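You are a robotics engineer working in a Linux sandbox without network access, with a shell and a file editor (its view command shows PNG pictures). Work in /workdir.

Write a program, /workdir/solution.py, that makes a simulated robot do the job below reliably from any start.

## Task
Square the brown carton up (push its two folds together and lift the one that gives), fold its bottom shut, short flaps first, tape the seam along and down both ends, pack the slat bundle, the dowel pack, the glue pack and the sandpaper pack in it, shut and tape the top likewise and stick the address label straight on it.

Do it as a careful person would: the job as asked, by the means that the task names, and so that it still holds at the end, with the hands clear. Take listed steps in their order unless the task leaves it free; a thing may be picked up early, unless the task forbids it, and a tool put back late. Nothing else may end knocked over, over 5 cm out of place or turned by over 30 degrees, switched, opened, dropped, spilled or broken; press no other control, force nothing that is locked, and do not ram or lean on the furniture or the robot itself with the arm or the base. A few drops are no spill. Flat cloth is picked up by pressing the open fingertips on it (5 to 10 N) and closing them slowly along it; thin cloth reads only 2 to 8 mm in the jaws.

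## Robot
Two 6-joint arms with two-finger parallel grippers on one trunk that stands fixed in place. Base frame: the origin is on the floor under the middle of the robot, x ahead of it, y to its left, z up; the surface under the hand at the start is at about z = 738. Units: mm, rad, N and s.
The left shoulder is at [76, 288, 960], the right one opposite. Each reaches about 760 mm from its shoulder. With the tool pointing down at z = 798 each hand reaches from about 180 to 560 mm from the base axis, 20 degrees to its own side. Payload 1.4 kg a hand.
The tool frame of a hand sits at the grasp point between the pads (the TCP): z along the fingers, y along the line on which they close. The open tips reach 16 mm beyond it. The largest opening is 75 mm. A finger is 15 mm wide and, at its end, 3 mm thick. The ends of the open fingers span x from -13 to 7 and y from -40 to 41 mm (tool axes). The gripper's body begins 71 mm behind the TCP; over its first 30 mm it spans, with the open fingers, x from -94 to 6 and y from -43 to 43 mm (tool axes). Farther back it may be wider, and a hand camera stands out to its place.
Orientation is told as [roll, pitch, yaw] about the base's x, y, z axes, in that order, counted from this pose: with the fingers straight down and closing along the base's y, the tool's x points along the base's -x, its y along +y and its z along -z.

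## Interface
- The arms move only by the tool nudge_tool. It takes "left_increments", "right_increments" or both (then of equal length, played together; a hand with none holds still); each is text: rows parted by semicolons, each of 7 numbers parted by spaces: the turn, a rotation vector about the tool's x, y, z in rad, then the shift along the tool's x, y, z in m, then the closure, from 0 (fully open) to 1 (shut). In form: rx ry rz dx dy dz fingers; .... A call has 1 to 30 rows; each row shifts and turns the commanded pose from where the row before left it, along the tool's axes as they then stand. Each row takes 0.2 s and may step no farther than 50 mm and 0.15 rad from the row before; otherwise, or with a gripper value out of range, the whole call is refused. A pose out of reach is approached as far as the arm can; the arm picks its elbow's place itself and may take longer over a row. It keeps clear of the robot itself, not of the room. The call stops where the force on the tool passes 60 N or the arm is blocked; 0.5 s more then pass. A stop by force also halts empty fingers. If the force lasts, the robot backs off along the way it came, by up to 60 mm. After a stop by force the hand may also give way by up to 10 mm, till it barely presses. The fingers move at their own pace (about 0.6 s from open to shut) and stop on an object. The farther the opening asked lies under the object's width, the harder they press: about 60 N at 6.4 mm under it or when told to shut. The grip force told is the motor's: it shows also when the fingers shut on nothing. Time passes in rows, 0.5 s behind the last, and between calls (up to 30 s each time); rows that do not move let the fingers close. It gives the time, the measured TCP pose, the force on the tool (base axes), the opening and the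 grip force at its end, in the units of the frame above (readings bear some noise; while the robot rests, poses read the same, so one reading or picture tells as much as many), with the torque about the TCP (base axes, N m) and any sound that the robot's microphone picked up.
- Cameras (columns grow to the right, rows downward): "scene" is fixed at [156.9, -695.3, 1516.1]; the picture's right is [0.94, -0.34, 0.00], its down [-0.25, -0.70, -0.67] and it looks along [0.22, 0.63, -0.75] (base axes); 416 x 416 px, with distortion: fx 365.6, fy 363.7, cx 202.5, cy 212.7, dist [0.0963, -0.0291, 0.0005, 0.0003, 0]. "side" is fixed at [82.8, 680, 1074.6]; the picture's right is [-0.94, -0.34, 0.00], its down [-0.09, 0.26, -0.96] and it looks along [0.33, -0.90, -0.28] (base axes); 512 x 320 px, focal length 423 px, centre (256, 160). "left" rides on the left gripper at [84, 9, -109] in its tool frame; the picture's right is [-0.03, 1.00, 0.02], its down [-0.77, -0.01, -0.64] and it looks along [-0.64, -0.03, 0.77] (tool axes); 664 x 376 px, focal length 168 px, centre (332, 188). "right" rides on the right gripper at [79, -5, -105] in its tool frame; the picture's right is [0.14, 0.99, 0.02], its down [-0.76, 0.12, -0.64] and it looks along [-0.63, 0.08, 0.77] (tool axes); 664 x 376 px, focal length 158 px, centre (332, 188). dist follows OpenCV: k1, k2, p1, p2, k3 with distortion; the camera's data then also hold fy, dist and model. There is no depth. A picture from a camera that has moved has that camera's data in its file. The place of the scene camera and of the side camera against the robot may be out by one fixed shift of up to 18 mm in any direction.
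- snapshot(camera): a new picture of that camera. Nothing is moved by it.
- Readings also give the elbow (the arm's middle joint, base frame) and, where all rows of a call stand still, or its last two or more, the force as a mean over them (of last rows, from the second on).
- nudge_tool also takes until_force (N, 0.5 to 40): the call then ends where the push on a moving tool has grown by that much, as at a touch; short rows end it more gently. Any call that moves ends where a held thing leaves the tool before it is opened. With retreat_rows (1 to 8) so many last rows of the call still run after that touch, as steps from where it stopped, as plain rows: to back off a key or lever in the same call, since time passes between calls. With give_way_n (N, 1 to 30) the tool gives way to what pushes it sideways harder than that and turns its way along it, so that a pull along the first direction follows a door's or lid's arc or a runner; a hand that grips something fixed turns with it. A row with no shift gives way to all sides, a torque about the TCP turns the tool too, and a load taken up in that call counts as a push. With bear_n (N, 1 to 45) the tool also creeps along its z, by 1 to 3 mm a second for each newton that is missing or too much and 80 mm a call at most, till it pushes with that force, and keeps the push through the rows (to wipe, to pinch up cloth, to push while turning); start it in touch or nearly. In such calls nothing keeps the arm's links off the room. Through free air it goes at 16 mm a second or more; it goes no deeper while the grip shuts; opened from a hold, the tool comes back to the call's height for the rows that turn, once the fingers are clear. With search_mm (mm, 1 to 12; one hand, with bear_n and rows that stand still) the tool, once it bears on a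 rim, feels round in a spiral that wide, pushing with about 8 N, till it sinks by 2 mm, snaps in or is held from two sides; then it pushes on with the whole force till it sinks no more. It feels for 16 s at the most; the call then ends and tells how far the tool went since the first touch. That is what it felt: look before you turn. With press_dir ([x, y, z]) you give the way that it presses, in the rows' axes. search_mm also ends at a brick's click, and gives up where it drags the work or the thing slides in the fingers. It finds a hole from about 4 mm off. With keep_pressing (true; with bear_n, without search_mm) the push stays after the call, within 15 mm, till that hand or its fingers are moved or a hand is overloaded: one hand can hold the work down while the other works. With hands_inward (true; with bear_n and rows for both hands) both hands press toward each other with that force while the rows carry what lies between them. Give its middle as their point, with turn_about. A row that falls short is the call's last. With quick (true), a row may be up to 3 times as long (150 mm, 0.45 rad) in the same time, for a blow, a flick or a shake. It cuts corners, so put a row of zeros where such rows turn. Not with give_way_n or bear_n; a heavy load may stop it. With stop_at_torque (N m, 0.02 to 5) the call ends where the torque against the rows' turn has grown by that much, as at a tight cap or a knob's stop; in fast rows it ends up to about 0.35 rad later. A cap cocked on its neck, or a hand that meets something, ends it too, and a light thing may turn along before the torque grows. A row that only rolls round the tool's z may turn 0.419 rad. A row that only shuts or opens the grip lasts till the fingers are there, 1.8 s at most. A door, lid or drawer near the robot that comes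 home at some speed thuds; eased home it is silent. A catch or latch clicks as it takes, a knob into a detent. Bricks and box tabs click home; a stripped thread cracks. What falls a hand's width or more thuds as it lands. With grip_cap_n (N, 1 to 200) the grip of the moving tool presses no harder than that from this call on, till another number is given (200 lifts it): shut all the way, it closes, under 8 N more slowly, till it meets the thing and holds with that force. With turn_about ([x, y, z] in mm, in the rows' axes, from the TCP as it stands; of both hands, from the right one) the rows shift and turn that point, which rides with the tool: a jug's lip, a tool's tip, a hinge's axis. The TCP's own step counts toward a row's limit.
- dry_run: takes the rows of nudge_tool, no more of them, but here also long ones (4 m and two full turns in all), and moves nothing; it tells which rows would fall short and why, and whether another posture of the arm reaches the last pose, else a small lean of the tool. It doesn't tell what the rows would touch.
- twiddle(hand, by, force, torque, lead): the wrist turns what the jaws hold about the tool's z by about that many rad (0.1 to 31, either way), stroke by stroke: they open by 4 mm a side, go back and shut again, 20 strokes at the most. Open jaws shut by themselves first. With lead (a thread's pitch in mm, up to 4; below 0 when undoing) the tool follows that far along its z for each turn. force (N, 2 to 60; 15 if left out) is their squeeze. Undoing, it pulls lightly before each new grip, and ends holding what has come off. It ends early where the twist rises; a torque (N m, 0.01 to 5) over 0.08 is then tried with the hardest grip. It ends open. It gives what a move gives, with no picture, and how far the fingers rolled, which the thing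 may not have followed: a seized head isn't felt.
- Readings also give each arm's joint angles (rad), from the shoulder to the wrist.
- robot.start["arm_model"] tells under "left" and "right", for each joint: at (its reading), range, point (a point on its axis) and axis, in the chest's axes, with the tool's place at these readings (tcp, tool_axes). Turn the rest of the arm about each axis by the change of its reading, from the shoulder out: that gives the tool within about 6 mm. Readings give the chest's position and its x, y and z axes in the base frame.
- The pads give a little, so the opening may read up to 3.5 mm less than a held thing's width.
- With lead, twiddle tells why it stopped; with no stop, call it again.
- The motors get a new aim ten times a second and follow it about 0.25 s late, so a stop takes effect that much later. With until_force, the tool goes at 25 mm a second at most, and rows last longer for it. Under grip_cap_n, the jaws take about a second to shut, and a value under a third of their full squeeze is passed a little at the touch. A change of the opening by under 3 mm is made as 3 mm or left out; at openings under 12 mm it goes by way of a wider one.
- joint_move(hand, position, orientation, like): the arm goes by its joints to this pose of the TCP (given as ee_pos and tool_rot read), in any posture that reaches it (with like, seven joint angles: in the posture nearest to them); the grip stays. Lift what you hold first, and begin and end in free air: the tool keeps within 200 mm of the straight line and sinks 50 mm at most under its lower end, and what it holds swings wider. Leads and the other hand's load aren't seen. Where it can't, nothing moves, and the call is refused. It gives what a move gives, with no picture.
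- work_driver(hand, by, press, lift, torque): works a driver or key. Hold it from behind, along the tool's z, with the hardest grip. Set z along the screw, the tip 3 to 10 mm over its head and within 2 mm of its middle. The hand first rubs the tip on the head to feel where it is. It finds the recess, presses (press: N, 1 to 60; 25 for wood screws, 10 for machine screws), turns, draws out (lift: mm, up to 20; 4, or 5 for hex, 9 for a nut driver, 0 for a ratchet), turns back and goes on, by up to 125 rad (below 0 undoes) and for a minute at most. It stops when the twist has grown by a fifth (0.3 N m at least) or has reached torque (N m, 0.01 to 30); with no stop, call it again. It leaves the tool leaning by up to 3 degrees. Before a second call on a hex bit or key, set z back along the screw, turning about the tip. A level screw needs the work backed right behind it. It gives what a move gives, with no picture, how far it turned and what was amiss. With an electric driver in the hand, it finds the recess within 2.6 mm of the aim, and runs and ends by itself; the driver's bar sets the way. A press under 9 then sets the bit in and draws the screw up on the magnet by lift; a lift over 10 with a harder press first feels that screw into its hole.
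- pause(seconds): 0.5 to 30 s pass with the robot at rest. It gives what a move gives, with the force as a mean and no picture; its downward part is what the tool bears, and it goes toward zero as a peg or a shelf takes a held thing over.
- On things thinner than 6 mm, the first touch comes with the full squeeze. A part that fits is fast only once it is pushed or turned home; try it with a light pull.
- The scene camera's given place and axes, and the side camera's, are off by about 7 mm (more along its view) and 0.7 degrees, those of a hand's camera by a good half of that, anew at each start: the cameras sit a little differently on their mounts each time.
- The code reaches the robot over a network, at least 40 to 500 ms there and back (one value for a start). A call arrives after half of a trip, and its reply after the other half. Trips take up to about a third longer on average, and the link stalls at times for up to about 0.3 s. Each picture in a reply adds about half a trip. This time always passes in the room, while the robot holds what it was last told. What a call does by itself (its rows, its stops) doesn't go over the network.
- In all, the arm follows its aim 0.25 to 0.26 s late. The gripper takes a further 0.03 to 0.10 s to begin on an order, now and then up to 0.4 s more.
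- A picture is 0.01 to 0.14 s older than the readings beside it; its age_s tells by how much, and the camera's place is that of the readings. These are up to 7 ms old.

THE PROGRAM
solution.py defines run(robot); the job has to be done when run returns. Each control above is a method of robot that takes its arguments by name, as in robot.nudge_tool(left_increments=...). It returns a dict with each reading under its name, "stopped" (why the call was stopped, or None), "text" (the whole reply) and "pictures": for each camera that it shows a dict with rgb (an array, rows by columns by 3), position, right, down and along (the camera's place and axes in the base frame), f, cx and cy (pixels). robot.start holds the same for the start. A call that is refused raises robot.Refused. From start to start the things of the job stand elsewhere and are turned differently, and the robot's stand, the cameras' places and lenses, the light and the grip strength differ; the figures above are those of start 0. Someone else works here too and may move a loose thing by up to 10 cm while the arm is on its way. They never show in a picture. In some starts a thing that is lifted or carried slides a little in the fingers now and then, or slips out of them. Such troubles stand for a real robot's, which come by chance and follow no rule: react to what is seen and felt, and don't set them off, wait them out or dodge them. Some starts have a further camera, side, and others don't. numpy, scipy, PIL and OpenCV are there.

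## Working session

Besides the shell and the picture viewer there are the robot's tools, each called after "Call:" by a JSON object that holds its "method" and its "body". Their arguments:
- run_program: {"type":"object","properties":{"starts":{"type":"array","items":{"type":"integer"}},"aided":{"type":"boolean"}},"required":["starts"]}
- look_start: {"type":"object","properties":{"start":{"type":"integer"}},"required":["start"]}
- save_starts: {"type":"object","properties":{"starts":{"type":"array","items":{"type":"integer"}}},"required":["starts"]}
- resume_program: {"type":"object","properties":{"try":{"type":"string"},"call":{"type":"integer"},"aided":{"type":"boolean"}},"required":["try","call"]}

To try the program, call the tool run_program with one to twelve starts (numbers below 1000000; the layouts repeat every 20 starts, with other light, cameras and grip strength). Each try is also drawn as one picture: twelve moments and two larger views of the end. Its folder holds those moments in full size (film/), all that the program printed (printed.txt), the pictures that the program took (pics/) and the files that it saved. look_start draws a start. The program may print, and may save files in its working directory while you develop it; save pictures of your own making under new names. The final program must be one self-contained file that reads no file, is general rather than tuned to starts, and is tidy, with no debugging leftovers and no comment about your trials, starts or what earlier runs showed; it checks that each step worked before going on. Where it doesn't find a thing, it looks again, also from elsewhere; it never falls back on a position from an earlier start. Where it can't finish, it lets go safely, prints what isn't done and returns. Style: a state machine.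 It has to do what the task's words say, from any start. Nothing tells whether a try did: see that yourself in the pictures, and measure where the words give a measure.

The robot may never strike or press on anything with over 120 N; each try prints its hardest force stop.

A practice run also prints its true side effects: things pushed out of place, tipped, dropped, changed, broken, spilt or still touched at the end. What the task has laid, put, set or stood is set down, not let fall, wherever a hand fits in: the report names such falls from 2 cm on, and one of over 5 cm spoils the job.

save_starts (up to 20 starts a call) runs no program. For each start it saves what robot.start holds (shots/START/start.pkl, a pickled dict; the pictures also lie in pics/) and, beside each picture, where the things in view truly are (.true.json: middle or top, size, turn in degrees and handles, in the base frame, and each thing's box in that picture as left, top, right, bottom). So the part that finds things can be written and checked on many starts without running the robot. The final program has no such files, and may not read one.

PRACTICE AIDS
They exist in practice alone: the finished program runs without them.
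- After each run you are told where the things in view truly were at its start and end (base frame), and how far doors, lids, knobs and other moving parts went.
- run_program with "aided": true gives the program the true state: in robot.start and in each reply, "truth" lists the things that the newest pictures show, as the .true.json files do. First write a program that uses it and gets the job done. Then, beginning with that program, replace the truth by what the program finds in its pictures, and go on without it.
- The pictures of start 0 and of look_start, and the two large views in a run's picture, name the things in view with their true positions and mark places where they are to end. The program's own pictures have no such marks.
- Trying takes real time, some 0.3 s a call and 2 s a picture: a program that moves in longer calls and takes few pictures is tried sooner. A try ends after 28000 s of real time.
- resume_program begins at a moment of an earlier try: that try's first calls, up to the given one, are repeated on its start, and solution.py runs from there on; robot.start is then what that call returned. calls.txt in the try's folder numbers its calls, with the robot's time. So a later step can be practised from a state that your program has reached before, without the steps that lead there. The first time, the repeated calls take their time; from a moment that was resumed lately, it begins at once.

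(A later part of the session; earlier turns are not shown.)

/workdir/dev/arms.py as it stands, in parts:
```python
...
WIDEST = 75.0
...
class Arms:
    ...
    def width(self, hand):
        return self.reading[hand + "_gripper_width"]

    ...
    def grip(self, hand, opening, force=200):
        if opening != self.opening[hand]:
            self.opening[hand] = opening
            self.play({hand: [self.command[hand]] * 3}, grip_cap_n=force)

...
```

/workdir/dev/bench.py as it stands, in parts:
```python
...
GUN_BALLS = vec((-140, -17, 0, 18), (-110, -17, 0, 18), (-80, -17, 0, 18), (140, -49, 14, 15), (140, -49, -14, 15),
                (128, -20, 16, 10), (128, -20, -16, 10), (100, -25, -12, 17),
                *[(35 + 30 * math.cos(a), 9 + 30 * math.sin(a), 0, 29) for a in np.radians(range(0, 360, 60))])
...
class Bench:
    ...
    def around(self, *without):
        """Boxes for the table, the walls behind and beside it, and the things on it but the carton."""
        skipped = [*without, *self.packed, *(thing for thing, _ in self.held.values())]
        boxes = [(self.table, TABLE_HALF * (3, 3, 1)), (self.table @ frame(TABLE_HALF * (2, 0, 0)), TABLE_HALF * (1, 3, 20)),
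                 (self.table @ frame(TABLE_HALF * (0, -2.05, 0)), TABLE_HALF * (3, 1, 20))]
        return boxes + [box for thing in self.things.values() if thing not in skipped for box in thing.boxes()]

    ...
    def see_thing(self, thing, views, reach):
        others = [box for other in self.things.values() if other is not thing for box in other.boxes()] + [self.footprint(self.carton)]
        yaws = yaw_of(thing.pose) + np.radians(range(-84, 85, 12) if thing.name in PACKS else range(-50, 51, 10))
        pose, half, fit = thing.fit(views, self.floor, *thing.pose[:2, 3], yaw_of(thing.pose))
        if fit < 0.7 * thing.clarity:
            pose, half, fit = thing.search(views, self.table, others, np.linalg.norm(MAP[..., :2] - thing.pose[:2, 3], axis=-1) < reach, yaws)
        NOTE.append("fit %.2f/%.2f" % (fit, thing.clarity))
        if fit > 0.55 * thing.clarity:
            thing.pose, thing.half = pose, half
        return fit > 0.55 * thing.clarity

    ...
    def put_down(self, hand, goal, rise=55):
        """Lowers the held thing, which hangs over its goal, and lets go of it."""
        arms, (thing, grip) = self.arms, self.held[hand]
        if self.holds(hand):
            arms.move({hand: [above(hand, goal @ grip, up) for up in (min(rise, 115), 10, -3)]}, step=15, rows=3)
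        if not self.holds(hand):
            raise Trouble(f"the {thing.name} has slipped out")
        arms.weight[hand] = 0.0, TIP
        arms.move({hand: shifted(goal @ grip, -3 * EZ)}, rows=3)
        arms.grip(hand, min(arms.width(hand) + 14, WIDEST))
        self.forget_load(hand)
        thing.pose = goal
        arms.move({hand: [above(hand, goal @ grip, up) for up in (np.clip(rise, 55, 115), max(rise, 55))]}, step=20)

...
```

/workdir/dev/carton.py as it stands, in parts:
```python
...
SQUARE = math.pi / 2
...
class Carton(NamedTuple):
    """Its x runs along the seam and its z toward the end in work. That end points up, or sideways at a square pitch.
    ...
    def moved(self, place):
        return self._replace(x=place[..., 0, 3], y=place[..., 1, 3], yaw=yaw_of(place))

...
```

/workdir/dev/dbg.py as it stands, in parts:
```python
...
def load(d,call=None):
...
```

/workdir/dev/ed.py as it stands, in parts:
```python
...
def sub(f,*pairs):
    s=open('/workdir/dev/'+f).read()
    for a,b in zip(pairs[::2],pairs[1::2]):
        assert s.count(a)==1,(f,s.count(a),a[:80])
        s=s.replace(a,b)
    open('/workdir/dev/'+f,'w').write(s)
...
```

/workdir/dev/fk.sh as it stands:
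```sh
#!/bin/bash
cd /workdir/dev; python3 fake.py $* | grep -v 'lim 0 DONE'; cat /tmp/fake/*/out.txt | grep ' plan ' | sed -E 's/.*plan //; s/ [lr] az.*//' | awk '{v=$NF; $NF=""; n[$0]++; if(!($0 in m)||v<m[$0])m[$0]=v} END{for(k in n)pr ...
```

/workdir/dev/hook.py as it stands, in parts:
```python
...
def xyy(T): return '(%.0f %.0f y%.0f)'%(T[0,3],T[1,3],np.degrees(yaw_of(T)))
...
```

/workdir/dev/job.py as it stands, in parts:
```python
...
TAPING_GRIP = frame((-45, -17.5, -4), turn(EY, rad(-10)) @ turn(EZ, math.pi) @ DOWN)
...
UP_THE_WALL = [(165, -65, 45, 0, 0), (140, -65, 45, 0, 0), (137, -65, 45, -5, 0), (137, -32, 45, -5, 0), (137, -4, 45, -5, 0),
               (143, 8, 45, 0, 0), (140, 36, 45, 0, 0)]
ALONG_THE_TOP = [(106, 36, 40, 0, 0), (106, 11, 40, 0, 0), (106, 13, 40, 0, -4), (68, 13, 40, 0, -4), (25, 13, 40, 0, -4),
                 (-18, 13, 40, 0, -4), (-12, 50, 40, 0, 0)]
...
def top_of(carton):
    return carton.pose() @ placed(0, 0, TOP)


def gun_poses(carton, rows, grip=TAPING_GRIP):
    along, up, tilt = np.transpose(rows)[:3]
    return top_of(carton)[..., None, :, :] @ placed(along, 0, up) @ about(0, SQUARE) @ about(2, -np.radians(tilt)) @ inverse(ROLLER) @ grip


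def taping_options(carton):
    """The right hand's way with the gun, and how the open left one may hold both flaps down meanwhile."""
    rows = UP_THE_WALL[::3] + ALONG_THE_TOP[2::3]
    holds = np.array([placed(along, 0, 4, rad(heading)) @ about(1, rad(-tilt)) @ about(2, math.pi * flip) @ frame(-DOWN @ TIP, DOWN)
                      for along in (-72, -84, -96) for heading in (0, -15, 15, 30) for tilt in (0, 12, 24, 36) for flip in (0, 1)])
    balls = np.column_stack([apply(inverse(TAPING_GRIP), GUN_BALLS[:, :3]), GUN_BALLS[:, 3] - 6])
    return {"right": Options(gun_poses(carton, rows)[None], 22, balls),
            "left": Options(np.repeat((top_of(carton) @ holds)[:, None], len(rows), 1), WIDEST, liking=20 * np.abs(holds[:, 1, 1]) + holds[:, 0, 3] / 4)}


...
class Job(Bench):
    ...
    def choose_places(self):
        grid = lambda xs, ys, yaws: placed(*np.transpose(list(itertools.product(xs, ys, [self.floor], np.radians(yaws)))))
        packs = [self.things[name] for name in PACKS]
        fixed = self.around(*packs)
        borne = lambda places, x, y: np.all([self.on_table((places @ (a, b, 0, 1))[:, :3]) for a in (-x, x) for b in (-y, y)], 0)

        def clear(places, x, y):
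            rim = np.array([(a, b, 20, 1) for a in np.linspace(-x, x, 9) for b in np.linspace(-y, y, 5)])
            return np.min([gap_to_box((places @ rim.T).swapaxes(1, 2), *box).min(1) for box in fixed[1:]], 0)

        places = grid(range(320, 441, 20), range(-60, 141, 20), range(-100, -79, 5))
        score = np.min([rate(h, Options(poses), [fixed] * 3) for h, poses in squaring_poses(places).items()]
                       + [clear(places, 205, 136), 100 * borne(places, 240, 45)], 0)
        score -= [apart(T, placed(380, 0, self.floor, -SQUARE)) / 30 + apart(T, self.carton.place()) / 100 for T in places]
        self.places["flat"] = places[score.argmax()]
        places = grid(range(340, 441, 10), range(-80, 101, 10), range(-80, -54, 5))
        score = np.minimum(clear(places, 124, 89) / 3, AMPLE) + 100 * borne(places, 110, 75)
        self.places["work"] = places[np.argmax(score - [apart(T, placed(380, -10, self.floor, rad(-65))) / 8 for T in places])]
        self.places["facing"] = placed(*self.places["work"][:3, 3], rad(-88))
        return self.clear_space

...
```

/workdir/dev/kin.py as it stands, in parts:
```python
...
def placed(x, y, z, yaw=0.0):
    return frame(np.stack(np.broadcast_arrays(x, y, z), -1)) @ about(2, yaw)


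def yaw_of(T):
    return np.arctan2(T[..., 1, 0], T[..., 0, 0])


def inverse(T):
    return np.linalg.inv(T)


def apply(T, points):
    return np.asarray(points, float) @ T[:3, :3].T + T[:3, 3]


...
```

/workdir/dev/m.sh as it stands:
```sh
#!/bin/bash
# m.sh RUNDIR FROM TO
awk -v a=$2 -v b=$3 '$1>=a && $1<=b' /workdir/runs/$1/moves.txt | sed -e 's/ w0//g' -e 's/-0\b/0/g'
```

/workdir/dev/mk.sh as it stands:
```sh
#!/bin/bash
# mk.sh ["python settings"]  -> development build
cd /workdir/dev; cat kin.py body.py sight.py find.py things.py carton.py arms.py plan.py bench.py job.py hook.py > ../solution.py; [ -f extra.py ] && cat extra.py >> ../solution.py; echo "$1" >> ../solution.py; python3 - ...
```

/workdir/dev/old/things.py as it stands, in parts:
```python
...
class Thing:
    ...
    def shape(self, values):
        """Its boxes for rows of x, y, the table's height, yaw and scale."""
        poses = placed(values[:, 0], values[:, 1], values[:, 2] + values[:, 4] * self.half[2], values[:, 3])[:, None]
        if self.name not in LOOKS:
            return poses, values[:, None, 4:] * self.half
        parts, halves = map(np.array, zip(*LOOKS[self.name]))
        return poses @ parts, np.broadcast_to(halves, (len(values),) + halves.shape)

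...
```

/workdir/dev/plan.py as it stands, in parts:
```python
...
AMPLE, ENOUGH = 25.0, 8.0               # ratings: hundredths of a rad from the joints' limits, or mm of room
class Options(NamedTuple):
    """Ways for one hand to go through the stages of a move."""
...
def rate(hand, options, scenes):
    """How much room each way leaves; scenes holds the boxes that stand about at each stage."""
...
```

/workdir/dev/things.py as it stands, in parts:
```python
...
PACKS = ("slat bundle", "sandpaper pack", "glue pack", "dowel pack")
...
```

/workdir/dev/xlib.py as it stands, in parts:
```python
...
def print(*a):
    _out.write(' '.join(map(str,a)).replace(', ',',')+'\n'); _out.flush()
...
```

View /workdir/pics/z.png

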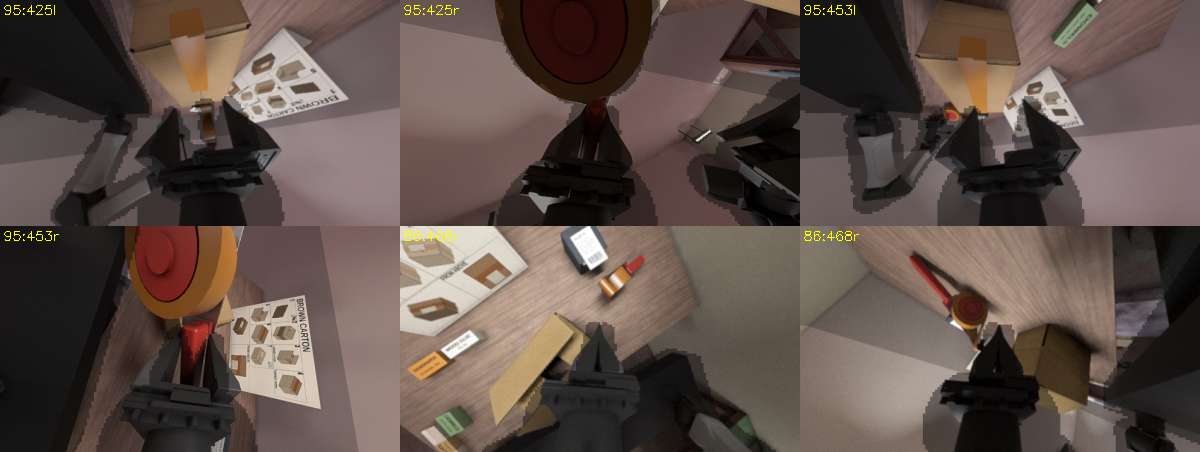

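```bash
cd /workdir/dev; for d in 060_start41 064_start43 064_start48 064_start59 071_start89; do echo "## $d"; for c in $(grep 'TROUBLE.*tape.*left the tool' ../runs/$d/out.txt | awk '{print $2}'); do ./m.sh $d $((c-2)) $c | sed 's/ l \[.*| r/ r/' | cut -c1-90; grep -A8 "TROUBLE $c" ../runs/$d/out.txt | grep -e 'see tape' -e '>>' | cut -c1-110 | head -2; done; done
```

```text
## 060_start41
683 r [474 -348 17] e[-2 -1 7] F[0 -1 0] w48
684 r [474 -348 16] e[-1 -2 6] F[1 -1 2] w22
685 r [477 -355 81] e[0 0 0] F[0 0 0]
## 064_start43
502 r [347 -315 117] e[-2 1 -3] F[0 -1 -4] w22
503 r [347 -315 117] e[-2 1 -3] F[0 -1 -4] w22
504 r [414 -295 178] e[0 0 0] F[0 0 -1]
   515 see tape  2 True (404 -377 y-82) d56 err [-1 -4 -0] fit 0.86/0.85
## 064_start48
824 r [365 -648 117] e[5 -8 -4] F[1 -1 -5] w22
825 l [327 60 273] e[5 -1 0] F[1 -1 0] w75
826 r [409 -626 157] e[0 0 0] F[-1 1 -1]
   837 see tape  2 True (462 -667 y2) d141 err [-2 -4 1] fit 0.68/0.76
   841 see tape  1 True (462 -666 y2) d1 err [-2 -3 1] fit 0.65/0.76
842 r [413 -680 15] e[0 5 5] F[-1 0 0] w48
843 r [413 -681 14] e[0 4 4] F[0 -1 2] w22
844 r [423 -685 99] e[0 0 0] F[2 -2 0]
   856 see tape  2 True (452 -668 y13) d33 err [-0 -4 -0] fit 0.72/0.76
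   860 see tape  1 True (449 -668 y12) d3 err [-3 -4 -1] fit 0.77/0.76
## 064_start59
777 r [536 -385 14] e[0 4 4] F[-1 0 0] w48
778 r [536 -386 12] e[0 3 3] F[1 0 1] w22
779 r [544 -378 138] e[0 0 0] F[-1 0 -1]
   790 see tape  2 True (583 -408 y70) d117 err [-2 -1 -0] fit 0.82/0.74
## 071_start89
784 r [316 -568 7] e[0 0 -2] F[-1 0 1] w22
785 r [315 -568 110] e[-1 0 -8] F[-1 0 -5] w22
786 l [284 106 185] e[0 0 0] F[-1 1 -1] w75
   798 see tape  2 True (354 -563 y62) d67 err [-3 -3 1] fit 0.80/0.90
   802 see tape  2 True (354 -562 y61) d1 err [-3 -2 0] fit 0.91/0.90
```

```bash
cd /workdir/dev; cat body.py | head -120; cat dbg.py ed.py t5.py fake.py
```

```text
# ---------------------------------------------------------------- the robot's shape
def _rod(a, b, r0, r1, n):
    return [[*(np.array(a) + (np.array(b) - a) * s), r0 + (r1 - r0) * s] for s in np.linspace(0, 1, n)]


# Balls (x, y, z, radius) in tool axes.
FINGER_BALLS = np.array([[-3, 0, 10, 6], [-5, 0, -4, 9], [-6, 0, -22, 12], [-28, 0, -24, 11], [-10, 0, -46, 17],
                         [-38, 0, -48, 16], [-62, 0, -56, 13]], float)
HAND_BALLS = np.array([[x, y, -86, 22] for x in (-12, -44, -76) for y in (-22, 22)]
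                      + _rod((-44, 0, -115), (-44, 0, -175), 34, 38, 3)
                      + _rod((5, 0, -135), (55, 0, -128), 12, 12, 3) + [[84, 0, -114, 24]], float)
NO_BALLS = np.zeros((0, 4))
TRUNK = [(frame((45, 0, 426)), vec(122, 442, 426)), (frame((-40, 0, 1300)), vec(45, 45, 450))]


class Solid(NamedTuple):
    """A box that not even the fingertips may touch."""
    pose: np.ndarray
    half: np.ndarray


def arm_balls(hand, q, opening, carried=NO_BALLS):
    """Balls that cover an arm, for many postures at once: (postures, balls, 4)."""
    q = np.atleast_2d(q)
    zero = np.zeros(len(q))
    out = np.stack([np.cos(q[:, 0]), np.sin(q[:, 0]), zero], 1)
    across = np.stack([-out[:, 1], out[:, 0], zero], 1)
    along = lambda lean: np.sin(lean)[:, None] * out + np.cos(lean)[:, None] * EZ
    shoulder = vec(60, -300, 960) + 20 * out
    elbow = shoulder + UPPER_ARM * along(q[:, 1])
    knee = elbow + 75 * along(q[:, 1] + q[:, 2] - 0.9)
    wrist = elbow + FOREARM * along(q[:, 1] + q[:, 2] - FOREARM_BEND)
    lean = q[:, 1:4].sum(1)
    link, x0 = along(lean), along(lean + math.pi / 2)
    c5, s5, c6, s6 = (f(q[:, j:j + 1]) for j in (4, 5) for f in (np.cos, np.sin))
    y0, z = s5 * across - c5 * link, c5 * across + s5 * link
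    axes = np.stack([c6 * x0 + s6 * y0, c6 * y0 - s6 * x0, z], 1)
    finger = FINGER_BALLS + np.maximum(opening / 2 + 7 - FINGER_BALLS[:, 3:], 0) * (0, 1, 0, 0)
    local = np.vstack([carried, finger, finger * (1, -1, 1, 1), HAND_BALLS])
    places = [(wrist + WRIST_LINK * link)[:, None] + (local[:, :3] - WRIST_IN_TOOL) @ axes]
    radii = [local[:, 3]]
    for a, b, n, r in ((wrist + WRIST_LINK * link - 70 * x0, wrist, 2, 39), (wrist, knee, 5, 36), (elbow, shoulder, 6, 42)):
        places.append(a[:, None] + (b - a)[:, None] * np.linspace(0, 1, n)[None, :, None])
        radii.append(np.full(n, float(r)))
    places = np.concatenate(places, 1) * (1, -SIDE[hand], 1)
    return np.concatenate([places, np.broadcast_to(np.concatenate(radii)[None, :, None], places.shape[:2] + (1,))], 2)


def gap_to_box(balls, pose, half):
    """Distance of each ball from a box; below 0 inside it."""
    d = np.abs(pose[:3, :3].T @ (balls[..., :3] - pose[:3, 3]).reshape(-1, 3).T) - half[:, None]
    return (np.sqrt((np.maximum(d, 0) ** 2).sum(0)) + np.minimum(d.max(0), 0)).reshape(balls.shape[:-1]) - balls[..., 3]


def gap_to_boxes(balls, boxes, plenty=80.0):
    """Least distance of the balls from the boxes, for each posture."""
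    gap, lowest = np.full(len(balls), plenty), (balls[..., 2] - balls[..., 3]).min(0)
    low, high = (balls[..., :3] - balls[..., 3:]).min((0, 1)), (balls[..., :3] + balls[..., 3:]).max((0, 1))
    for pose, half in boxes:
        extent = np.abs(pose[:3, :3]) @ half + plenty
        if (low < pose[:3, 3] + extent).all() and (high > pose[:3, 3] - extent).all():
            gap = np.minimum(gap, gap_to_box(balls[:, lowest < pose[2, 3] + extent[2]], pose, half).min(1))
    return gap


def gap_between(a, b):
    """Least distance between two sets of balls, for each posture."""
    squares = (a[..., :3] ** 2).sum(-1)[..., None] + (b[..., :3] ** 2).sum(-1)[:, None] - 2 * a[..., :3] @ b[..., :3].swapaxes(1, 2)
    return ((np.sqrt(np.abs(squares)) - b[:, None, :, 3]).min(2) - a[..., 3]).min(1)


def gap_to_self(hand, balls):
    """Least distance of an arm from the trunk, and of its hand from its own upper arm."""
    foot = np.broadcast_to(vec(60, 300 * SIDE[hand], 900, 55), (len(balls), 1, 4))
    return np.minimum(gap_between(balls[:, :-13], np.concatenate([balls[:, -6:], foot], 1)), gap_to_boxes(balls[:, :-3], TRUNK))


def find_path(start, goal, gap, margin):
    """Postures from start to goal that keep clear, by two trees that grow toward each other; None if there is none."""
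    low, high = JOINT_LOW + (0, 0, 0.4, 0.03, 0.2, 0.03), JOINT_HIGH - (0, 0, 0.03, 0.03, 0.2, 0.03)
    ends = np.array([start, goal])
    end_gaps = np.minimum(gap(ends) - 3, margin)

    def free(a, b):
        q = np.linspace(a, b, int(np.abs(a - b).max() / 0.03) + 2)
        from_ends = np.abs(q[:, None] - ends).max(-1)
        return (gap(q) >= np.minimum(margin, (end_gaps + 70 * from_ends).min(1))).all()

    path = [start, goal] if free(start, goal) else None
    trees, rng = ([[start]], [[goal]]), np.random.default_rng(0)
    for attempt in range(1500):
        if path:
            break
        tree, other = trees[attempt % 2], trees[1 - attempt % 2]
        q = np.clip(start + rng.random() * (goal - start) + rng.normal(size=6) * rng.uniform(0.1, 0.9), low, high)
        branch = min(tree, key=lambda b: np.abs(b[-1] - q).sum())
        q = branch[-1] + (q - branch[-1]) * min(1.0, 0.5 / np.abs(q - branch[-1]).max())
        if free(branch[-1], q):
            tree.append(branch + [q])
            meet = min(other, key=lambda b: np.abs(b[-1] - q).sum())
            if free(q, meet[-1]):
                path = (tree[-1] + meet[::-1])[::1 if attempt % 2 == 0 else -1]
    if path and len(path) > 2:
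        path = [q for a, b in zip(path, path[1:]) for q in np.linspace(a, b, 4, endpoint=False)] + [goal]
        for _ in range(60):
            i, j = sorted(rng.choice(len(path), 2, replace=False))
            if free(path[i], path[j]):
                path[i:j + 1] = np.linspace(path[i], path[j], j - i + 1)
    return path
"""load a saved state: job=load(dir,call=None) with a Fake robot"""
import os; os.environ['OMP_NUM_THREADS']=os.environ['OPENBLAS_NUM_THREADS']='1'
import sys; sys.path.insert(0,'/workdir'); sys.path.insert(0,'/workdir/dev'); os.makedirs('/tmp/dbg',exist_ok=True); os.chdir('/tmp/dbg')
import solution as S, fake
from solution import *
S.FAKE=True; S.LOG=print
def load(d,call=None):
    lay=int(re.findall(r'\d+',str(d))[-1])%20
    d='/tmp/fake/%d'%d if isinstance(d,int) else '/workdir/runs/'+d
    st=pickle.load(open(d+'/states.pkl','rb')); d=pickle.loads(st[call or max(st)]); robot=fake.Fake(lay); r=Proxy(robot)
    r.start=d['arms']['reading']; job=Dev(r); a=job.arms; a.__dict__.update(d.pop('arms')); job.__dict__.update(d)
    job.things={n:Thing(n) for n in d['things']}
    for n,t in job.things.items(): t.__dict__.update(d['things'][n])
    job.packed=[job.things[n] for n in d['packed']]; job.carton=job.last_seen=Carton(*d['carton']); robot.T=dict(a.command); robot.start.update(a.reading); robot.job=job
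    a.look=lambda h:type('V',(),dict(pose=a.pose(h)@CAMERA,hand=h))
    return job
"""tiny edit helper"""
def sub(f,*pairs):
    s=open('/workdir/dev/'+f).read()
    for a,b in zip(pairs[::2],pairs[1::2]):
        assert s.count(a)==1,(f,s.count(a),a[:80])
        s=s.replace(a,b)
    open('/workdir/dev/'+f,'w').write(s)
def cut(f,a,b,new):
    """replace from the start of a up to the start of b (None = end of file)"""
    s=open('/workdir/dev/'+f).read(); assert s.count(a)==1,(f,s.count(a),a[:80]); i=s.index(a); j=s.index(b,i+1) if b else len(s)
    open('/workdir/dev/'+f,'w').write(s[:i]+new+s[j:])
"""evidence gain of flap jumps"""
from cd import *
from multiprocessing import Pool
def one(r):
    cv2.setNumThreads(1); out=[]; shape=CARTON_SHAPE
    for l in carton_looks(r):
        if 'TILT' in l['note'] or l['who']!='inspect': continue
        t=Carton(*l['truth']); g=Carton(*l['prior'])
        if t.pitch or g.pitch: continue
        vs=views(l); g=g._replace(x=t.x,y=t.y,yaw=t.yaw,shear=t.shear)
        c=Carton(*shape.settle(g,g.leeway(10),vs))
        for side in (1,3,0,2):
            if side%2==0 and max(t.flap1,t.flap3)>rad(15) or side in l['miss']: continue
            A=np.arange(-12,95 if side%2 else 115,6); e=shape.evidence([c]+[c.folded([side],rad(a)) for a in A],vs,3.0)[0]
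            k=e[1:].argmax(); out.append((r,l['call'],l['state'],side,np.degrees(g.angle(side)),np.degrees(c.angle(side)),np.degrees(t.angle(side)),A[k],e[1+k]-e[0]))
    return out
if __name__=='__main__':
    R=[r for r in RUNS if r[:3] in('070','069','068','064')]; print(R)
    O=sum(Pool(2).map(one,R,1),[]); pickle.dump(O,open('/tmp/t5.pkl','wb')); print(len(O))
    false=sorted([o for o in O if abs(o[5]-o[6])<10 and abs(o[7]-o[6])>14],key=lambda o:-o[8]); true=sorted([o for o in O if abs(o[5]-o[6])>12],key=lambda o:-o[8])
    for n,L in(('false',false[:14]),('true',true)):
        print(n)
        for o in L: print(o[0][:3],o[0][9:],*o[1:4],'exp %.0f set %.0f true %.0f best %.0f gain %.1f'%o[4:])
"""kinematic stand-in: fake.py LAYOUT...  -> /tmp/fake/N/out.txt"""
import os; os.environ['OMP_NUM_THREADS']=os.environ['OPENBLAS_NUM_THREADS']='1'
import sys,pickle,importlib.util
sys.path.insert(0,'/workdir/dev')
from kin import *
from multiprocessing import Pool
class Fake:
    class Refused(Exception): pass
    def __init__(s,i):
        s.layout=i; s.start=pickle.load(open(f'/workdir/shots/{i%20}/start.pkl','rb')); s.start.pop('pictures')
        s.T={h:frame(s.start[h+'_ee_pos'],Rotation.from_euler('xyz',s.start[h+'_tool_rot']).as_matrix()@DOWN) for h in HANDS}
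    def rep(s,text=''):
        r=dict(s.start); r['text']=text
        for h in HANDS:
            q=joints_for(h,s.T[h])[0]; w,c=s.job.arms.weight[h]
            if w: q=q-jacobian(h,q-jacobian(h,q,c)[2]*w/JOINT_STIFFNESS,c)[2]*w/JOINT_STIFFNESS
            T=tool_pose(h,q); r[h+'_ee_pos']=list(T[:3,3]); r[h+'_tool_rot']=list(Rotation.from_matrix(T[:3,:3]@DOWN).as_euler('xyz')); r[h+'_joint angles']=list(np.insert(q,2,0))
        return r
    def nudge_tool(s,**k):
        text=''; f=sys._getframe(); L={}
        while f: L[f.f_code.co_name]=f.f_locals; f=f.f_back
        for h in HANDS:
            for row in (k.get(h+'_increments') or '').split(';'):
                if row:
                    v=np.array(row.split(),float); s.T[h]=s.T[h]@frame(v[3:6]*1000,from_rotvec(v[:3])); q,m=joints_for(h,s.T[h])
                    assert np.linalg.norm(v[3:6])<.05 and np.linalg.norm(v[:3])<.15 and 0<=v[6]<=1
                    if m<.025: text='!! limit %s %s'%(h,np.round(q,2).tolist())
                    if 'grip' in L: s.start[h+'_gripper_width']=max(75*(1-v[6]),s.job.width_of(L['pick']['thing']) if 'pick' in L else 2.6 if 'pinch' in L else 0)
        r=s.rep(text)
        if 'raise_to' in L: r['right_force']=[0,-9,0]; r.update({k:v for k,v in s.last.items() if k.startswith('left')})
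        s.last=r; return r
    def pause(s,seconds): return s.rep()
def one(i):
    d='/tmp/fake/%d'%i; os.makedirs(d,exist_ok=True); os.chdir(d); cv2.setNumThreads(1)
    sp=importlib.util.spec_from_file_location('sol','/workdir/solution.py'); m=importlib.util.module_from_spec(sp); sp.loader.exec_module(m); m.TROUBLES=1
    lean=m.leaning; m.print=lambda *a:None
    def leaning(h,T,*a,**k):
        q,mg=joints_for(h,lean(h,T,*a,**k))
        if mg<.02 and sys._getframe(2).f_code.co_name!='raise_to': m.LOG('!! limit',h,np.round(q,2).tolist())
        return T
    m.leaning=leaning
    m.run(Fake(i)); t=open('out.txt').read(); L=t.split('\n')
    print(i,[l for l in L if l.startswith('==')][-1],'lim',t.count('!!'),[l.strip()[-110:] for l in L[-7:] if l.strip(' ~^')] if 'CRASH' in t else L[-2][:170],flush=True)
if __name__=='__main__': Pool(2,maxtasksperchild=1).map(one,[int(a) for a in sys.argv[1:]] or range(20),1)
```

```bash
cd /workdir/dev; python3 - <<'E'
from ed import *
sub('job.py','''def taping_options(carton):
    """The right hand's way with the gun, and how the open left one may hold both flaps down meanwhile."""
    rows = UP_THE_WALL[::3] + ALONG_THE_TOP[2::3]
''','''def gun_options(carton):
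    poses = gun_poses(carton, UP_THE_WALL[::3] + ALONG_THE_TOP[2::3])
    return Options(poses.reshape(-1, *poses.shape[-3:]), 22, np.column_stack([apply(inverse(TAPING_GRIP), GUN_BALLS[:, :3]), GUN_BALLS[:, 3] - 6]))


def taping_options(carton):
    """The right hand's way with the gun, and how the open left one may hold both flaps down meanwhile."""
''','''    balls = np.column_stack([apply(inverse(TAPING_GRIP), GUN_BALLS[:, :3]), GUN_BALLS[:, 3] - 6])
    return {"right": Options(gun_poses(carton, rows)[None], 22, balls),
            "left": Options(np.repeat((top_of(carton) @ holds)[:, None], len(rows), 1), WIDEST,''','''    return {"right": gun_options(carton),
            "left": Options(np.repeat((top_of(carton) @ holds)[:, None], 5, 1), WIDEST,''')
E
./mk.sh ""; cat > w1.py <<'E'
from dbg import *
for lay in range(20):
    job=load(lay); fixed=job.around(*[job.things[n] for n in PACKS],job.things['tape gun'])
    W=job.places['work']; D=placed(*np.transpose(list(itertools.product((-14,0,14),(-14,0,14),[0],np.radians((-5,0,5))))))
    out=[]
    for of in (0,SQUARE):
        c=Carton(0,0,job.floor,0,other_flaps=of).moved(W@D); r=rate('right',gun_options(c),[fixed]*5); out+=[r[13],r.min(),(r<8).sum()]
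    print(lay,xyy(W),np.array(out),xyy(job.things['label'].pose))
E
python3 w1.py
```

```text
0 (380 -10 y-65) [27 27 0 26 26 0] (508 -490 y-4)
1 (380 -10 y-65) [27 27 0 26 26 0] (756 -224 y8)
2 (380 -10 y-65) [27 27 0 26 26 0] (448 -385 y-11)
3 (380 -10 y-65) [27 27 0 26 26 0] (659 -267 y-11)
4 (380 -10 y-65) [27 27 0 26 26 0] (576 -408 y-5)
5 (380 30 y-65) [27 27 0 11 -18 10] (510 -215 y7)
6 (380 -10 y-65) [27 27 0 26 26 0] (659 -265 y10)
7 (380 -10 y-65) [27 27 0 26 26 0] (516 -436 y-14)
8 (380 -10 y-65) [27 27 0 26 26 0] (551 -416 y-8)
9 (380 -10 y-65) [27 27 0 26 26 0] (599 -431 y-33)
10 (380 -10 y-65) [27 27 0 26 26 0] (605 -265 y7)
11 (380 -10 y-65) [27 27 0 26 26 0] (631 -482 y-10)
12 (380 -10 y-65) [27 27 0 26 26 0] (684 -182 y13)
13 (370 20 y-65) [27 27 0 26 -11 5] (540 -212 y-2)
14 (380 -10 y-65) [27 27 0 26 26 0] (252 -545 y-31)
15 (380 -10 y-65) [27 27 0 26 26 0] (512 -497 y-13)
16 (380 -10 y-65) [27 27 0 26 26 0] (630 -313 y-11)
17 (380 -10 y-65) [27 27 0 26 26 0] (462 -507 y-12)
18 (380 -10 y-65) [27 27 0 26 26 0] (578 -390 y-8)
19 (370 -10 y-65) [27 27 0 26 26 0] (642 -66 y-2)
```

```bash
cd /workdir/dev; python3 - <<'E'
from ed import *
sub('job.py','''        score = np.minimum(clear(places, 124, 89) / 3, AMPLE) + 100 * borne(places, 110, 75)
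''','''        shut = Carton(0, 0, self.floor, 0, other_flaps=SQUARE)
        taping = [rate("right", gun_options(shut.moved(places @ placed(along, aside, 0, aside / 150))), [self.around(*packs, gun)] * 5)
                  for along in (-15, 15) for aside in (-15, 15)]
        score = np.minimum(clear(places, 124, 89) / 3, AMPLE) + np.min(taping, 0).clip(max=12) + 100 * borne(places, 110, 75)
''','''        packs = [self.things[name] for name in PACKS]
        fixed''','''        packs, gun = [self.things[name] for name in PACKS], self.things["tape gun"]
        fixed''')
sub('bench.py','''        arms.grip(hand, min(arms.width(hand) + 14, WIDEST))
        self.forget_load''','''        arms.grip(hand, min(arms.width(hand) + (14 if thing.name in PACKS else 30), WIDEST))
        self.forget_load''',
'''range(-84, 85, 12) if thing.name in PACKS else range(-50, 51, 10))''','''range(-84, 85, 12) if thing.name in PACKS else range(-180, 180, 10) if reach > 130 and thing.name == "tape gun" else range(-50, 51, 10))''')
sub('bench.py','''        yaws = yaw_of(thing.pose) + np.radians(range(-84, 85, 12) if thing.name in PACKS else range(-180, 180, 10) if reach > 130 and thing.name == "tape gun" else range(-50, 51, 10))
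''','''        yaws = yaw_of(thing.pose) + np.radians({"tape gun": range(-180, 180, 10), "label": range(-50, 51, 10)}.get(thing.name, range(-84, 85, 12)))
''')
E
./mk.sh ""; rm /tmp/fake/*/places.pkl; time ./fk.sh; grep -h floor /tmp/fake/{5,13,19,0}/out.txt
```

```text
1 == withdraw call 644 t 0 cpu 40 lim 2 DONE
7 == withdraw call 669 t 0 cpu 42 lim 3 DONE
crease a flap 160/17; push it along 229/13; fold the flaps 180/9; pack the slat bundle 99/32; tape the seam 80/13; take the label 20/41; move the slat bundle 100/30; press the label 20/17; pack the glue pack 99/30; move the glue pack 95/31; turn the carton over 20/32; move the carton 197/16; move the dowel pack 94/17; move the sandpaper pack 85/35; pack the dowel pack 98/20; pack the sandpaper pack 99/33; move the tape gun 30/24;    floor 742.2 C(250 -69 y-89 p90 s88|0 0 0 0) flat(320 80 y-90) work(360 40 y-65) facing(360 40 y-88)
   floor 734.2 C(319 -45 y-74 p90 s88|0 0 0 0) flat(320 80 y-90) work(370 30 y-65) facing(370 30 y-88)
   floor 740.6 C(423 69 y-97 p90 s88|0 0 0 0) flat(380 0 y-90) work(370 -10 y-65) facing(370 -10 y-88)
   floor 737.5 C(317 -216 y-94 p90 s88|0 0 0 0) flat(380 0 y-90) work(380 -10 y-65) facing(380 -10 y-88)
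real	7m12.372s
user	13m31.342s
sys	0m32.386s
```

```bash
cd /workdir/dev; grep -B3 '!!' /tmp/fake/{1,7}/out.txt | cut -c1-150; ./mk.sh "TROUBLES=4"
```

```text
/tmp/fake/1/out.txt-   387 plan pack the glue pack 47 l az80 tilt15 cam[-2 -10 -3]
/tmp/fake/1/out.txt-== pack call 398 t 0 cpu 27
/tmp/fake/1/out.txt-   398 plan pack the dowel pack 33 l az0 tilt0 cam[-8 -6 0]
/tmp/fake/1/out.txt:   >> 406 !! limit left [0.78, 0.99, 0.59, 1.52, 1.64, -0.35]
/tmp/fake/1/out.txt:   >> 409 !! limit left [0.78, 0.99, 0.59, 1.52, 1.64, -0.35]
--
/tmp/fake/7/out.txt-   55 plan push it along 29 l az0 tilt10 cam[-9 5 -2] r az144 tilt20 cam[-6 -8 -0]
/tmp/fake/7/out.txt-== clear_space call 68 t 0 cpu 6
/tmp/fake/7/out.txt-== square call 68 t 0 cpu 6
/tmp/fake/7/out.txt:!! limit left [-0.35, 1.22, 0.89, 1.54, 0.87, -0.72]
/tmp/fake/7/out.txt:   >> 101 !! limit left [-0.35, 1.19, 0.93, 1.52, 0.87, -0.72]
/tmp/fake/7/out.txt:   >> 105 !! limit left [-0.33, 1.15, 0.93, 1.52, 0.88, -0.76]
```

Call:
{"method": "run_program", "body": {"starts": [103,104,105,108,110,111,112,113,116,117,118,119], "aided": true}}

```text
start 103: the program ran to its end; ended at 213 s after 83 calls; force stops 0; side effects: none; picture: runs/072_start103/film.png
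truly, at the start (base frame, mm): brown carton middle [406.0, 112.0, 752.0], turned -59.0 degrees; slat bundle middle [263.0, 341.0, 761.0], turned 94.0 degrees; brown carton inside top [368.0, 88.0, 838.0], turned -59.0 degrees; dowel pack middle [347.0, 347.0, 765.0], turned 50.0 degrees; glue pack middle [472.0, 388.0, 766.0], turned 159.0 degrees; sandpaper pack middle [640.0, 223.0, 761.0], turned -51.0 degrees; address label middle [659.0, -269.0, 825.0], turned -102.0 degrees; brown carton front bottom flap middle [326.0, 63.0, 752.0], turned to 0.0 degrees (shut 90.0, open 0.0); brown carton left bottom flap middle [311.0, 95.0, 758.0], turned to 0.0 degrees (shut 90.0, open 0.0); brown carton back bottom flap middle [415.0, -82.0, 761.0], turned to 0.0 degrees (shut 90.0, open 0.0); brown carton left wall middle [388.0, 142.0, 758.0], turned to 2.0 degrees (shut 90.0, open 0.0); brown carton left top flap middle [465.0, 188.0, 758.0], turned to 0.0 degrees (shut 90.0, open 0.0); brown carton back wall middle [495.0, -33.0, 761.0], turned to 178.0 degrees (shut 90.0, open 0.0); brown carton front top flap middle [487.0, 160.0, 752.0], turned to 0.0 degrees (shut 90.0, open 0.0); brown carton back top flap middle [575.0, 15.0, 761.0], turned to 0.0 degrees (shut 90.0, open 0.0); red tape gun middle [421.0, -314.0, 779.0], turned -31.0 degrees
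truly, at the end (base frame, mm): brown carton middle [350.0, 167.0, 752.0], turned -90.0 degrees; slat bundle middle [341.0, 478.0, 761.0], turned 0.0 degrees; brown carton inside top [305.0, 167.0, 838.0], turned -90.0 degrees; dowel pack middle [264.0, 558.0, 765.0], turned 0.0 degrees; glue pack middle [521.0, 398.0, 766.0], turned 100.0 degrees; sandpaper pack middle [640.0, 223.0, 761.0], turned -51.0 degrees; address label middle [659.0, -269.0, 825.0], turned -102.0 degrees; brown carton left wall middle [350.0, 202.0, 758.0], turned to 2.0 degrees (shut 90.0, open 0.0); brown carton left top flap middle [440.0, 201.0, 758.0], turned to 0.0 degrees (shut 90.0, open 0.0); brown carton front top flap middle [444.0, 166.0, 752.0], turned to 0.0 degrees (shut 90.0, open 0.0); brown carton right wall middle [348.0, -38.0, 755.0], turned to 2.0 degrees (shut 90.0, open 0.0); brown carton left bottom flap middle [260.0, 203.0, 758.0], turned to 0.0 degrees (shut 90.0, open 0.0); brown carton back wall middle [349.0, -3.0, 761.0], turned to 178.0 degrees (shut 90.0, open 0.0); brown carton front bottom flap middle [256.0, 167.0, 752.0], turned to 0.0 degrees (shut 90.0, open 0.0); brown carton right top flap middle [438.0, -39.0, 755.0], turned to -0.0 degrees (shut 90.0, open 0.0); brown carton right bottom flap middle [258.0, -38.0, 755.0], turned to -0.0 degrees (shut 90.0, open 0.0)
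truly, parts that move: brown carton front bottom flap turns from 90 (shut) to 0 (open) degrees: 0 at the start, 0 to 0 on the way, 0 at the end; brown carton left bottom flap turns from 90 (shut) to 0 (open) degrees: 0 at the start, 0 to 0 on the way, 0 at the end; brown carton back bottom flap turns from 90 (shut) to 0 (open) degrees: 0 at the start, 0 to 0 on the way, 0 at the end; brown carton left wall turns from 90 (shut) to 0 (open) degrees: 2 at the start, 2 to 2 on the way, 2 at the end; brown carton left top flap turns from 90 (shut) to 0 (open) degrees: 0 at the start, 0 to 0 on the way, 0 at the end; brown carton back wall turns from 90 (shut) to 0 (open) degrees: 178 at the start, 178 to 178 on the way, 178 at the end; brown carton front top flap turns from 90 (shut) to 0 (open) degrees: 0 at the start, 0 to 0 on the way, 0 at the end; brown carton back top flap turns from 90 (shut) to 0 (open) degrees: 0 at the start, 0 to 0 on the way, 0 at the end

start 104: the program ran to its end; ended at 188 s after 83 calls; force stops 0; side effects: none; picture: runs/072_start104/film.png
truly, at the start (base frame, mm): brown carton middle [367.0, -70.0, 739.0], turned -79.0 degrees; slat bundle middle [436.0, 150.0, 749.0], turned -8.0 degrees; brown carton inside top [323.0, -79.0, 826.0], turned -79.0 degrees; dowel pack middle [448.0, 250.0, 754.0], turned 157.0 degrees; glue pack middle [655.0, 96.0, 756.0], turned -94.0 degrees; sandpaper pack middle [361.0, 300.0, 750.0], turned -104.0 degrees; address label middle [582.0, -407.0, 813.0], turned -95.0 degrees; brown carton back wall middle [400.0, -237.0, 749.0], turned to 178.0 degrees (shut 90.0, open 0.0); brown carton back bottom flap middle [308.0, -255.0, 749.0], turned to 0.0 degrees (shut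 90.0, open 0.0); brown carton front bottom flap middle [275.0, -89.0, 739.0], turned to 0.0 degrees (shut 90.0, open 0.0); brown carton left wall middle [360.0, -36.0, 746.0], turned to 2.0 degrees (shut 90.0, open 0.0); brown carton left bottom flap middle [272.0, -53.0, 746.0], turned to 0.0 degrees (shut 90.0, open 0.0); brown carton back top flap middle [492.0, -219.0, 749.0], turned to 0.0 degrees (shut 90.0, open 0.0); brown carton front top flap middle [459.0, -52.0, 739.0], turned to 0.0 degrees (shut 90.0, open 0.0); brown carton left top flap middle [448.0, -18.0, 746.0], turned to 0.0 degrees (shut 90.0, open 0.0); red tape gun middle [326.0, -524.0, 767.0], turned 47.0 degrees
truly, at the end (base frame, mm): brown carton middle [386.0, 87.0, 739.0], turned -94.0 degrees; slat bundle middle [459.0, 458.0, 749.0], turned 0.0 degrees; brown carton inside top [341.0, 91.0, 826.0], turned -94.0 degrees; dowel pack middle [571.0, 238.0, 754.0], turned 159.0 degrees; glue pack middle [655.0, 96.0, 756.0], turned -94.0 degrees; sandpaper pack middle [461.0, 379.0, 750.0], turned -180.0 degrees; address label middle [582.0, -407.0, 813.0], turned -95.0 degrees; brown carton back wall middle [373.0, -82.0, 749.0], turned to 178.0 degrees (shut 90.0, open 0.0); brown carton left wall middle [388.0, 122.0, 746.0], turned to 2.0 degrees (shut 90.0, open 0.0); brown carton left top flap middle [478.0, 116.0, 746.0], turned to 0.0 degrees (shut 90.0, open 0.0); brown carton front top flap middle [479.0, 80.0, 739.0], turned to 0.0 degrees (shut 90.0, open 0.0); brown carton back top flap middle [467.0, -89.0, 749.0], turned to 0.0 degrees (shut 90.0, open 0.0); brown carton back bottom flap middle [279.0, -75.0, 749.0], turned to 0.0 degrees (shut 90.0, open 0.0); brown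 carton left bottom flap middle [299.0, 129.0, 746.0], turned to 0.0 degrees (shut 90.0, open 0.0); brown carton front bottom flap middle [292.0, 94.0, 739.0], turned to 0.0 degrees (shut 90.0, open 0.0); label feeder middle [608.0, -410.0, 775.0], turned -95.0 degrees
truly, parts that move: brown carton back wall turns from 90 (shut) to 0 (open) degrees: 178 at the start, 178 to 178 on the way, 178 at the end; brown carton back bottom flap turns from 90 (shut) to 0 (open) degrees: 0 at the start, 0 to 0 on the way, 0 at the end; brown carton front bottom flap turns from 90 (shut) to 0 (open) degrees: 0 at the start, 0 to 0 on the way, 0 at the end; brown carton left wall turns from 90 (shut) to 0 (open) degrees: 2 at the start, 2 to 2 on the way, 2 at the end; brown carton left bottom flap turns from 90 (shut) to 0 (open) degrees: 0 at the start, 0 to 0 on the way, 0 at the end; brown carton back top flap turns from 90 (shut) to 0 (open) degrees: 0 at the start, 0 to 0 on the way, 0 at the end; brown carton front top flap turns from 90 (shut) to 0 (open) degrees: 0 at the start, 0 to 0 on the way, 0 at the end; brown carton left top flap turns from 90 (shut) to 0 (open) degrees: 0 at the start, 0 to 0 on the way, 0 at the end

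start 105: the program ran to its end; ended at 192 s after 82 calls; force stops 0; side effects: none; picture: runs/072_start105/film.png
truly, at the start (base frame, mm): brown carton middle [253.0, 16.0, 743.0], turned -90.0 degrees; slat bundle middle [331.0, 262.0, 752.0], turned -170.0 degrees; brown carton inside top [208.0, 16.0, 829.0], turned -90.0 degrees; dowel pack middle [310.0, 343.0, 756.0], turned -34.0 degrees; glue pack middle [477.0, 31.0, 757.0], turned 16.0 degrees; sandpaper pack middle [522.0, 357.0, 752.0], turned -97.0 degrees; address label middle [512.0, -216.0, 816.0], turned -84.0 degrees; brown carton back wall middle [253.0, -154.0, 752.0], turned to 178.0 degrees (shut 90.0, open 0.0); brown carton left wall middle [252.0, 51.0, 749.0], turned to 2.0 degrees (shut 90.0, open 0.0); brown carton front top flap middle [346.0, 16.0, 743.0], turned to 0.0 degrees (shut 90.0, open 0.0); brown carton back top flap middle [347.0, -154.0, 752.0], turned to 0.0 degrees (shut 90.0, open 0.0); brown carton left top flap middle [342.0, 51.0, 749.0], turned to 0.0 degrees (shut 90.0, open 0.0); brown carton front bottom flap middle [159.0, 15.0, 743.0], turned to 0.0 degrees (shut 90.0, open 0.0); brown carton back bottom flap middle [160.0, -154.0, 752.0], turned to 0.0 degrees (shut 90.0, open 0.0); brown carton left bottom flap middle [162.0, 51.0, 749.0], turned to 0.0 degrees (shut 90.0, open 0.0); label feeder middle [538.0, -213.0, 778.0], turned -84.0 degrees
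truly, at the end (base frame, mm): brown carton middle [312.0, 166.0, 743.0], turned -89.0 degrees; slat bundle middle [282.0, 476.0, 752.0], turned 180.0 degrees; brown carton inside top [267.0, 165.0, 829.0], turned -89.0 degrees; dowel pack middle [204.0, 556.0, 756.0], turned 0.0 degrees; glue pack middle [520.0, 220.0, 757.0], turned -80.0 degrees; sandpaper pack middle [522.0, 357.0, 752.0], turned -97.0 degrees; address label middle [512.0, -216.0, 816.0], turned -84.0 degrees; brown carton left top flap middle [401.0, 204.0, 749.0], turned to 0.0 degrees (shut 90.0, open 0.0); brown carton left wall middle [311.0, 201.0, 749.0], turned to 2.0 degrees (shut 90.0, open 0.0); brown carton front top flap middle [405.0, 168.0, 743.0], turned to 0.0 degrees (shut 90.0, open 0.0); brown carton right bottom flap middle [227.0, -41.0, 746.0], turned to -0.0 degrees (shut 90.0, open 0.0); brown carton back wall middle [316.0, -4.0, 752.0], turned to 178.0 degrees (shut 90.0, open 0.0); brown carton back bottom flap middle [222.0, -6.0, 752.0], turned to 0.0 degrees (shut 90.0, open 0.0); brown carton left bottom flap middle [221.0, 199.0, 749.0], turned to 0.0 degrees (shut 90.0, open 0.0); brown carton back top flap middle [410.0, -1.0, 752.0], turned to 0.0 degrees (shut 90.0, open 0.0); brown carton front bottom flap middle [218.0, 164.0, 743.0], turned to 0.0 degrees (shut 90.0, open 0.0)
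truly, parts that move: brown carton back wall turns from 90 (shut) to 0 (open) degrees: 178 at the start, 178 to 178 on the way, 178 at the end; brown carton left wall turns from 90 (shut) to 0 (open) degrees: 2 at the start, 2 to 2 on the way, 2 at the end; brown carton front top flap turns from 90 (shut) to 0 (open) degrees: 0 at the start, 0 to 0 on the way, 0 at the end; brown carton back top flap turns from 90 (shut) to 0 (open) degrees: 0 at the start, 0 to 0 on the way, 0 at the end; brown carton left top flap turns from 90 (shut) to 0 (open) degrees: 0 at the start, 0 to 0 on the way, 0 at the end; brown carton front bottom flap turns from 90 (shut) to 0 (open) degrees: 0 at the start, 0 to 0 on the way, 0 at the end; brown carton back bottom flap turns from 90 (shut) to 0 (open) degrees: 0 at the start, 0 to 0 on the way, 0 at the end; brown carton left bottom flap turns from 90 (shut) to 0 (open) degrees: 0 at the start, 0 to 0 on the way, 0 at the end

start 108: the program ran to its end; ended at 153 s after 69 calls; force stops 0; side effects: none; picture: runs/072_start108/film.png
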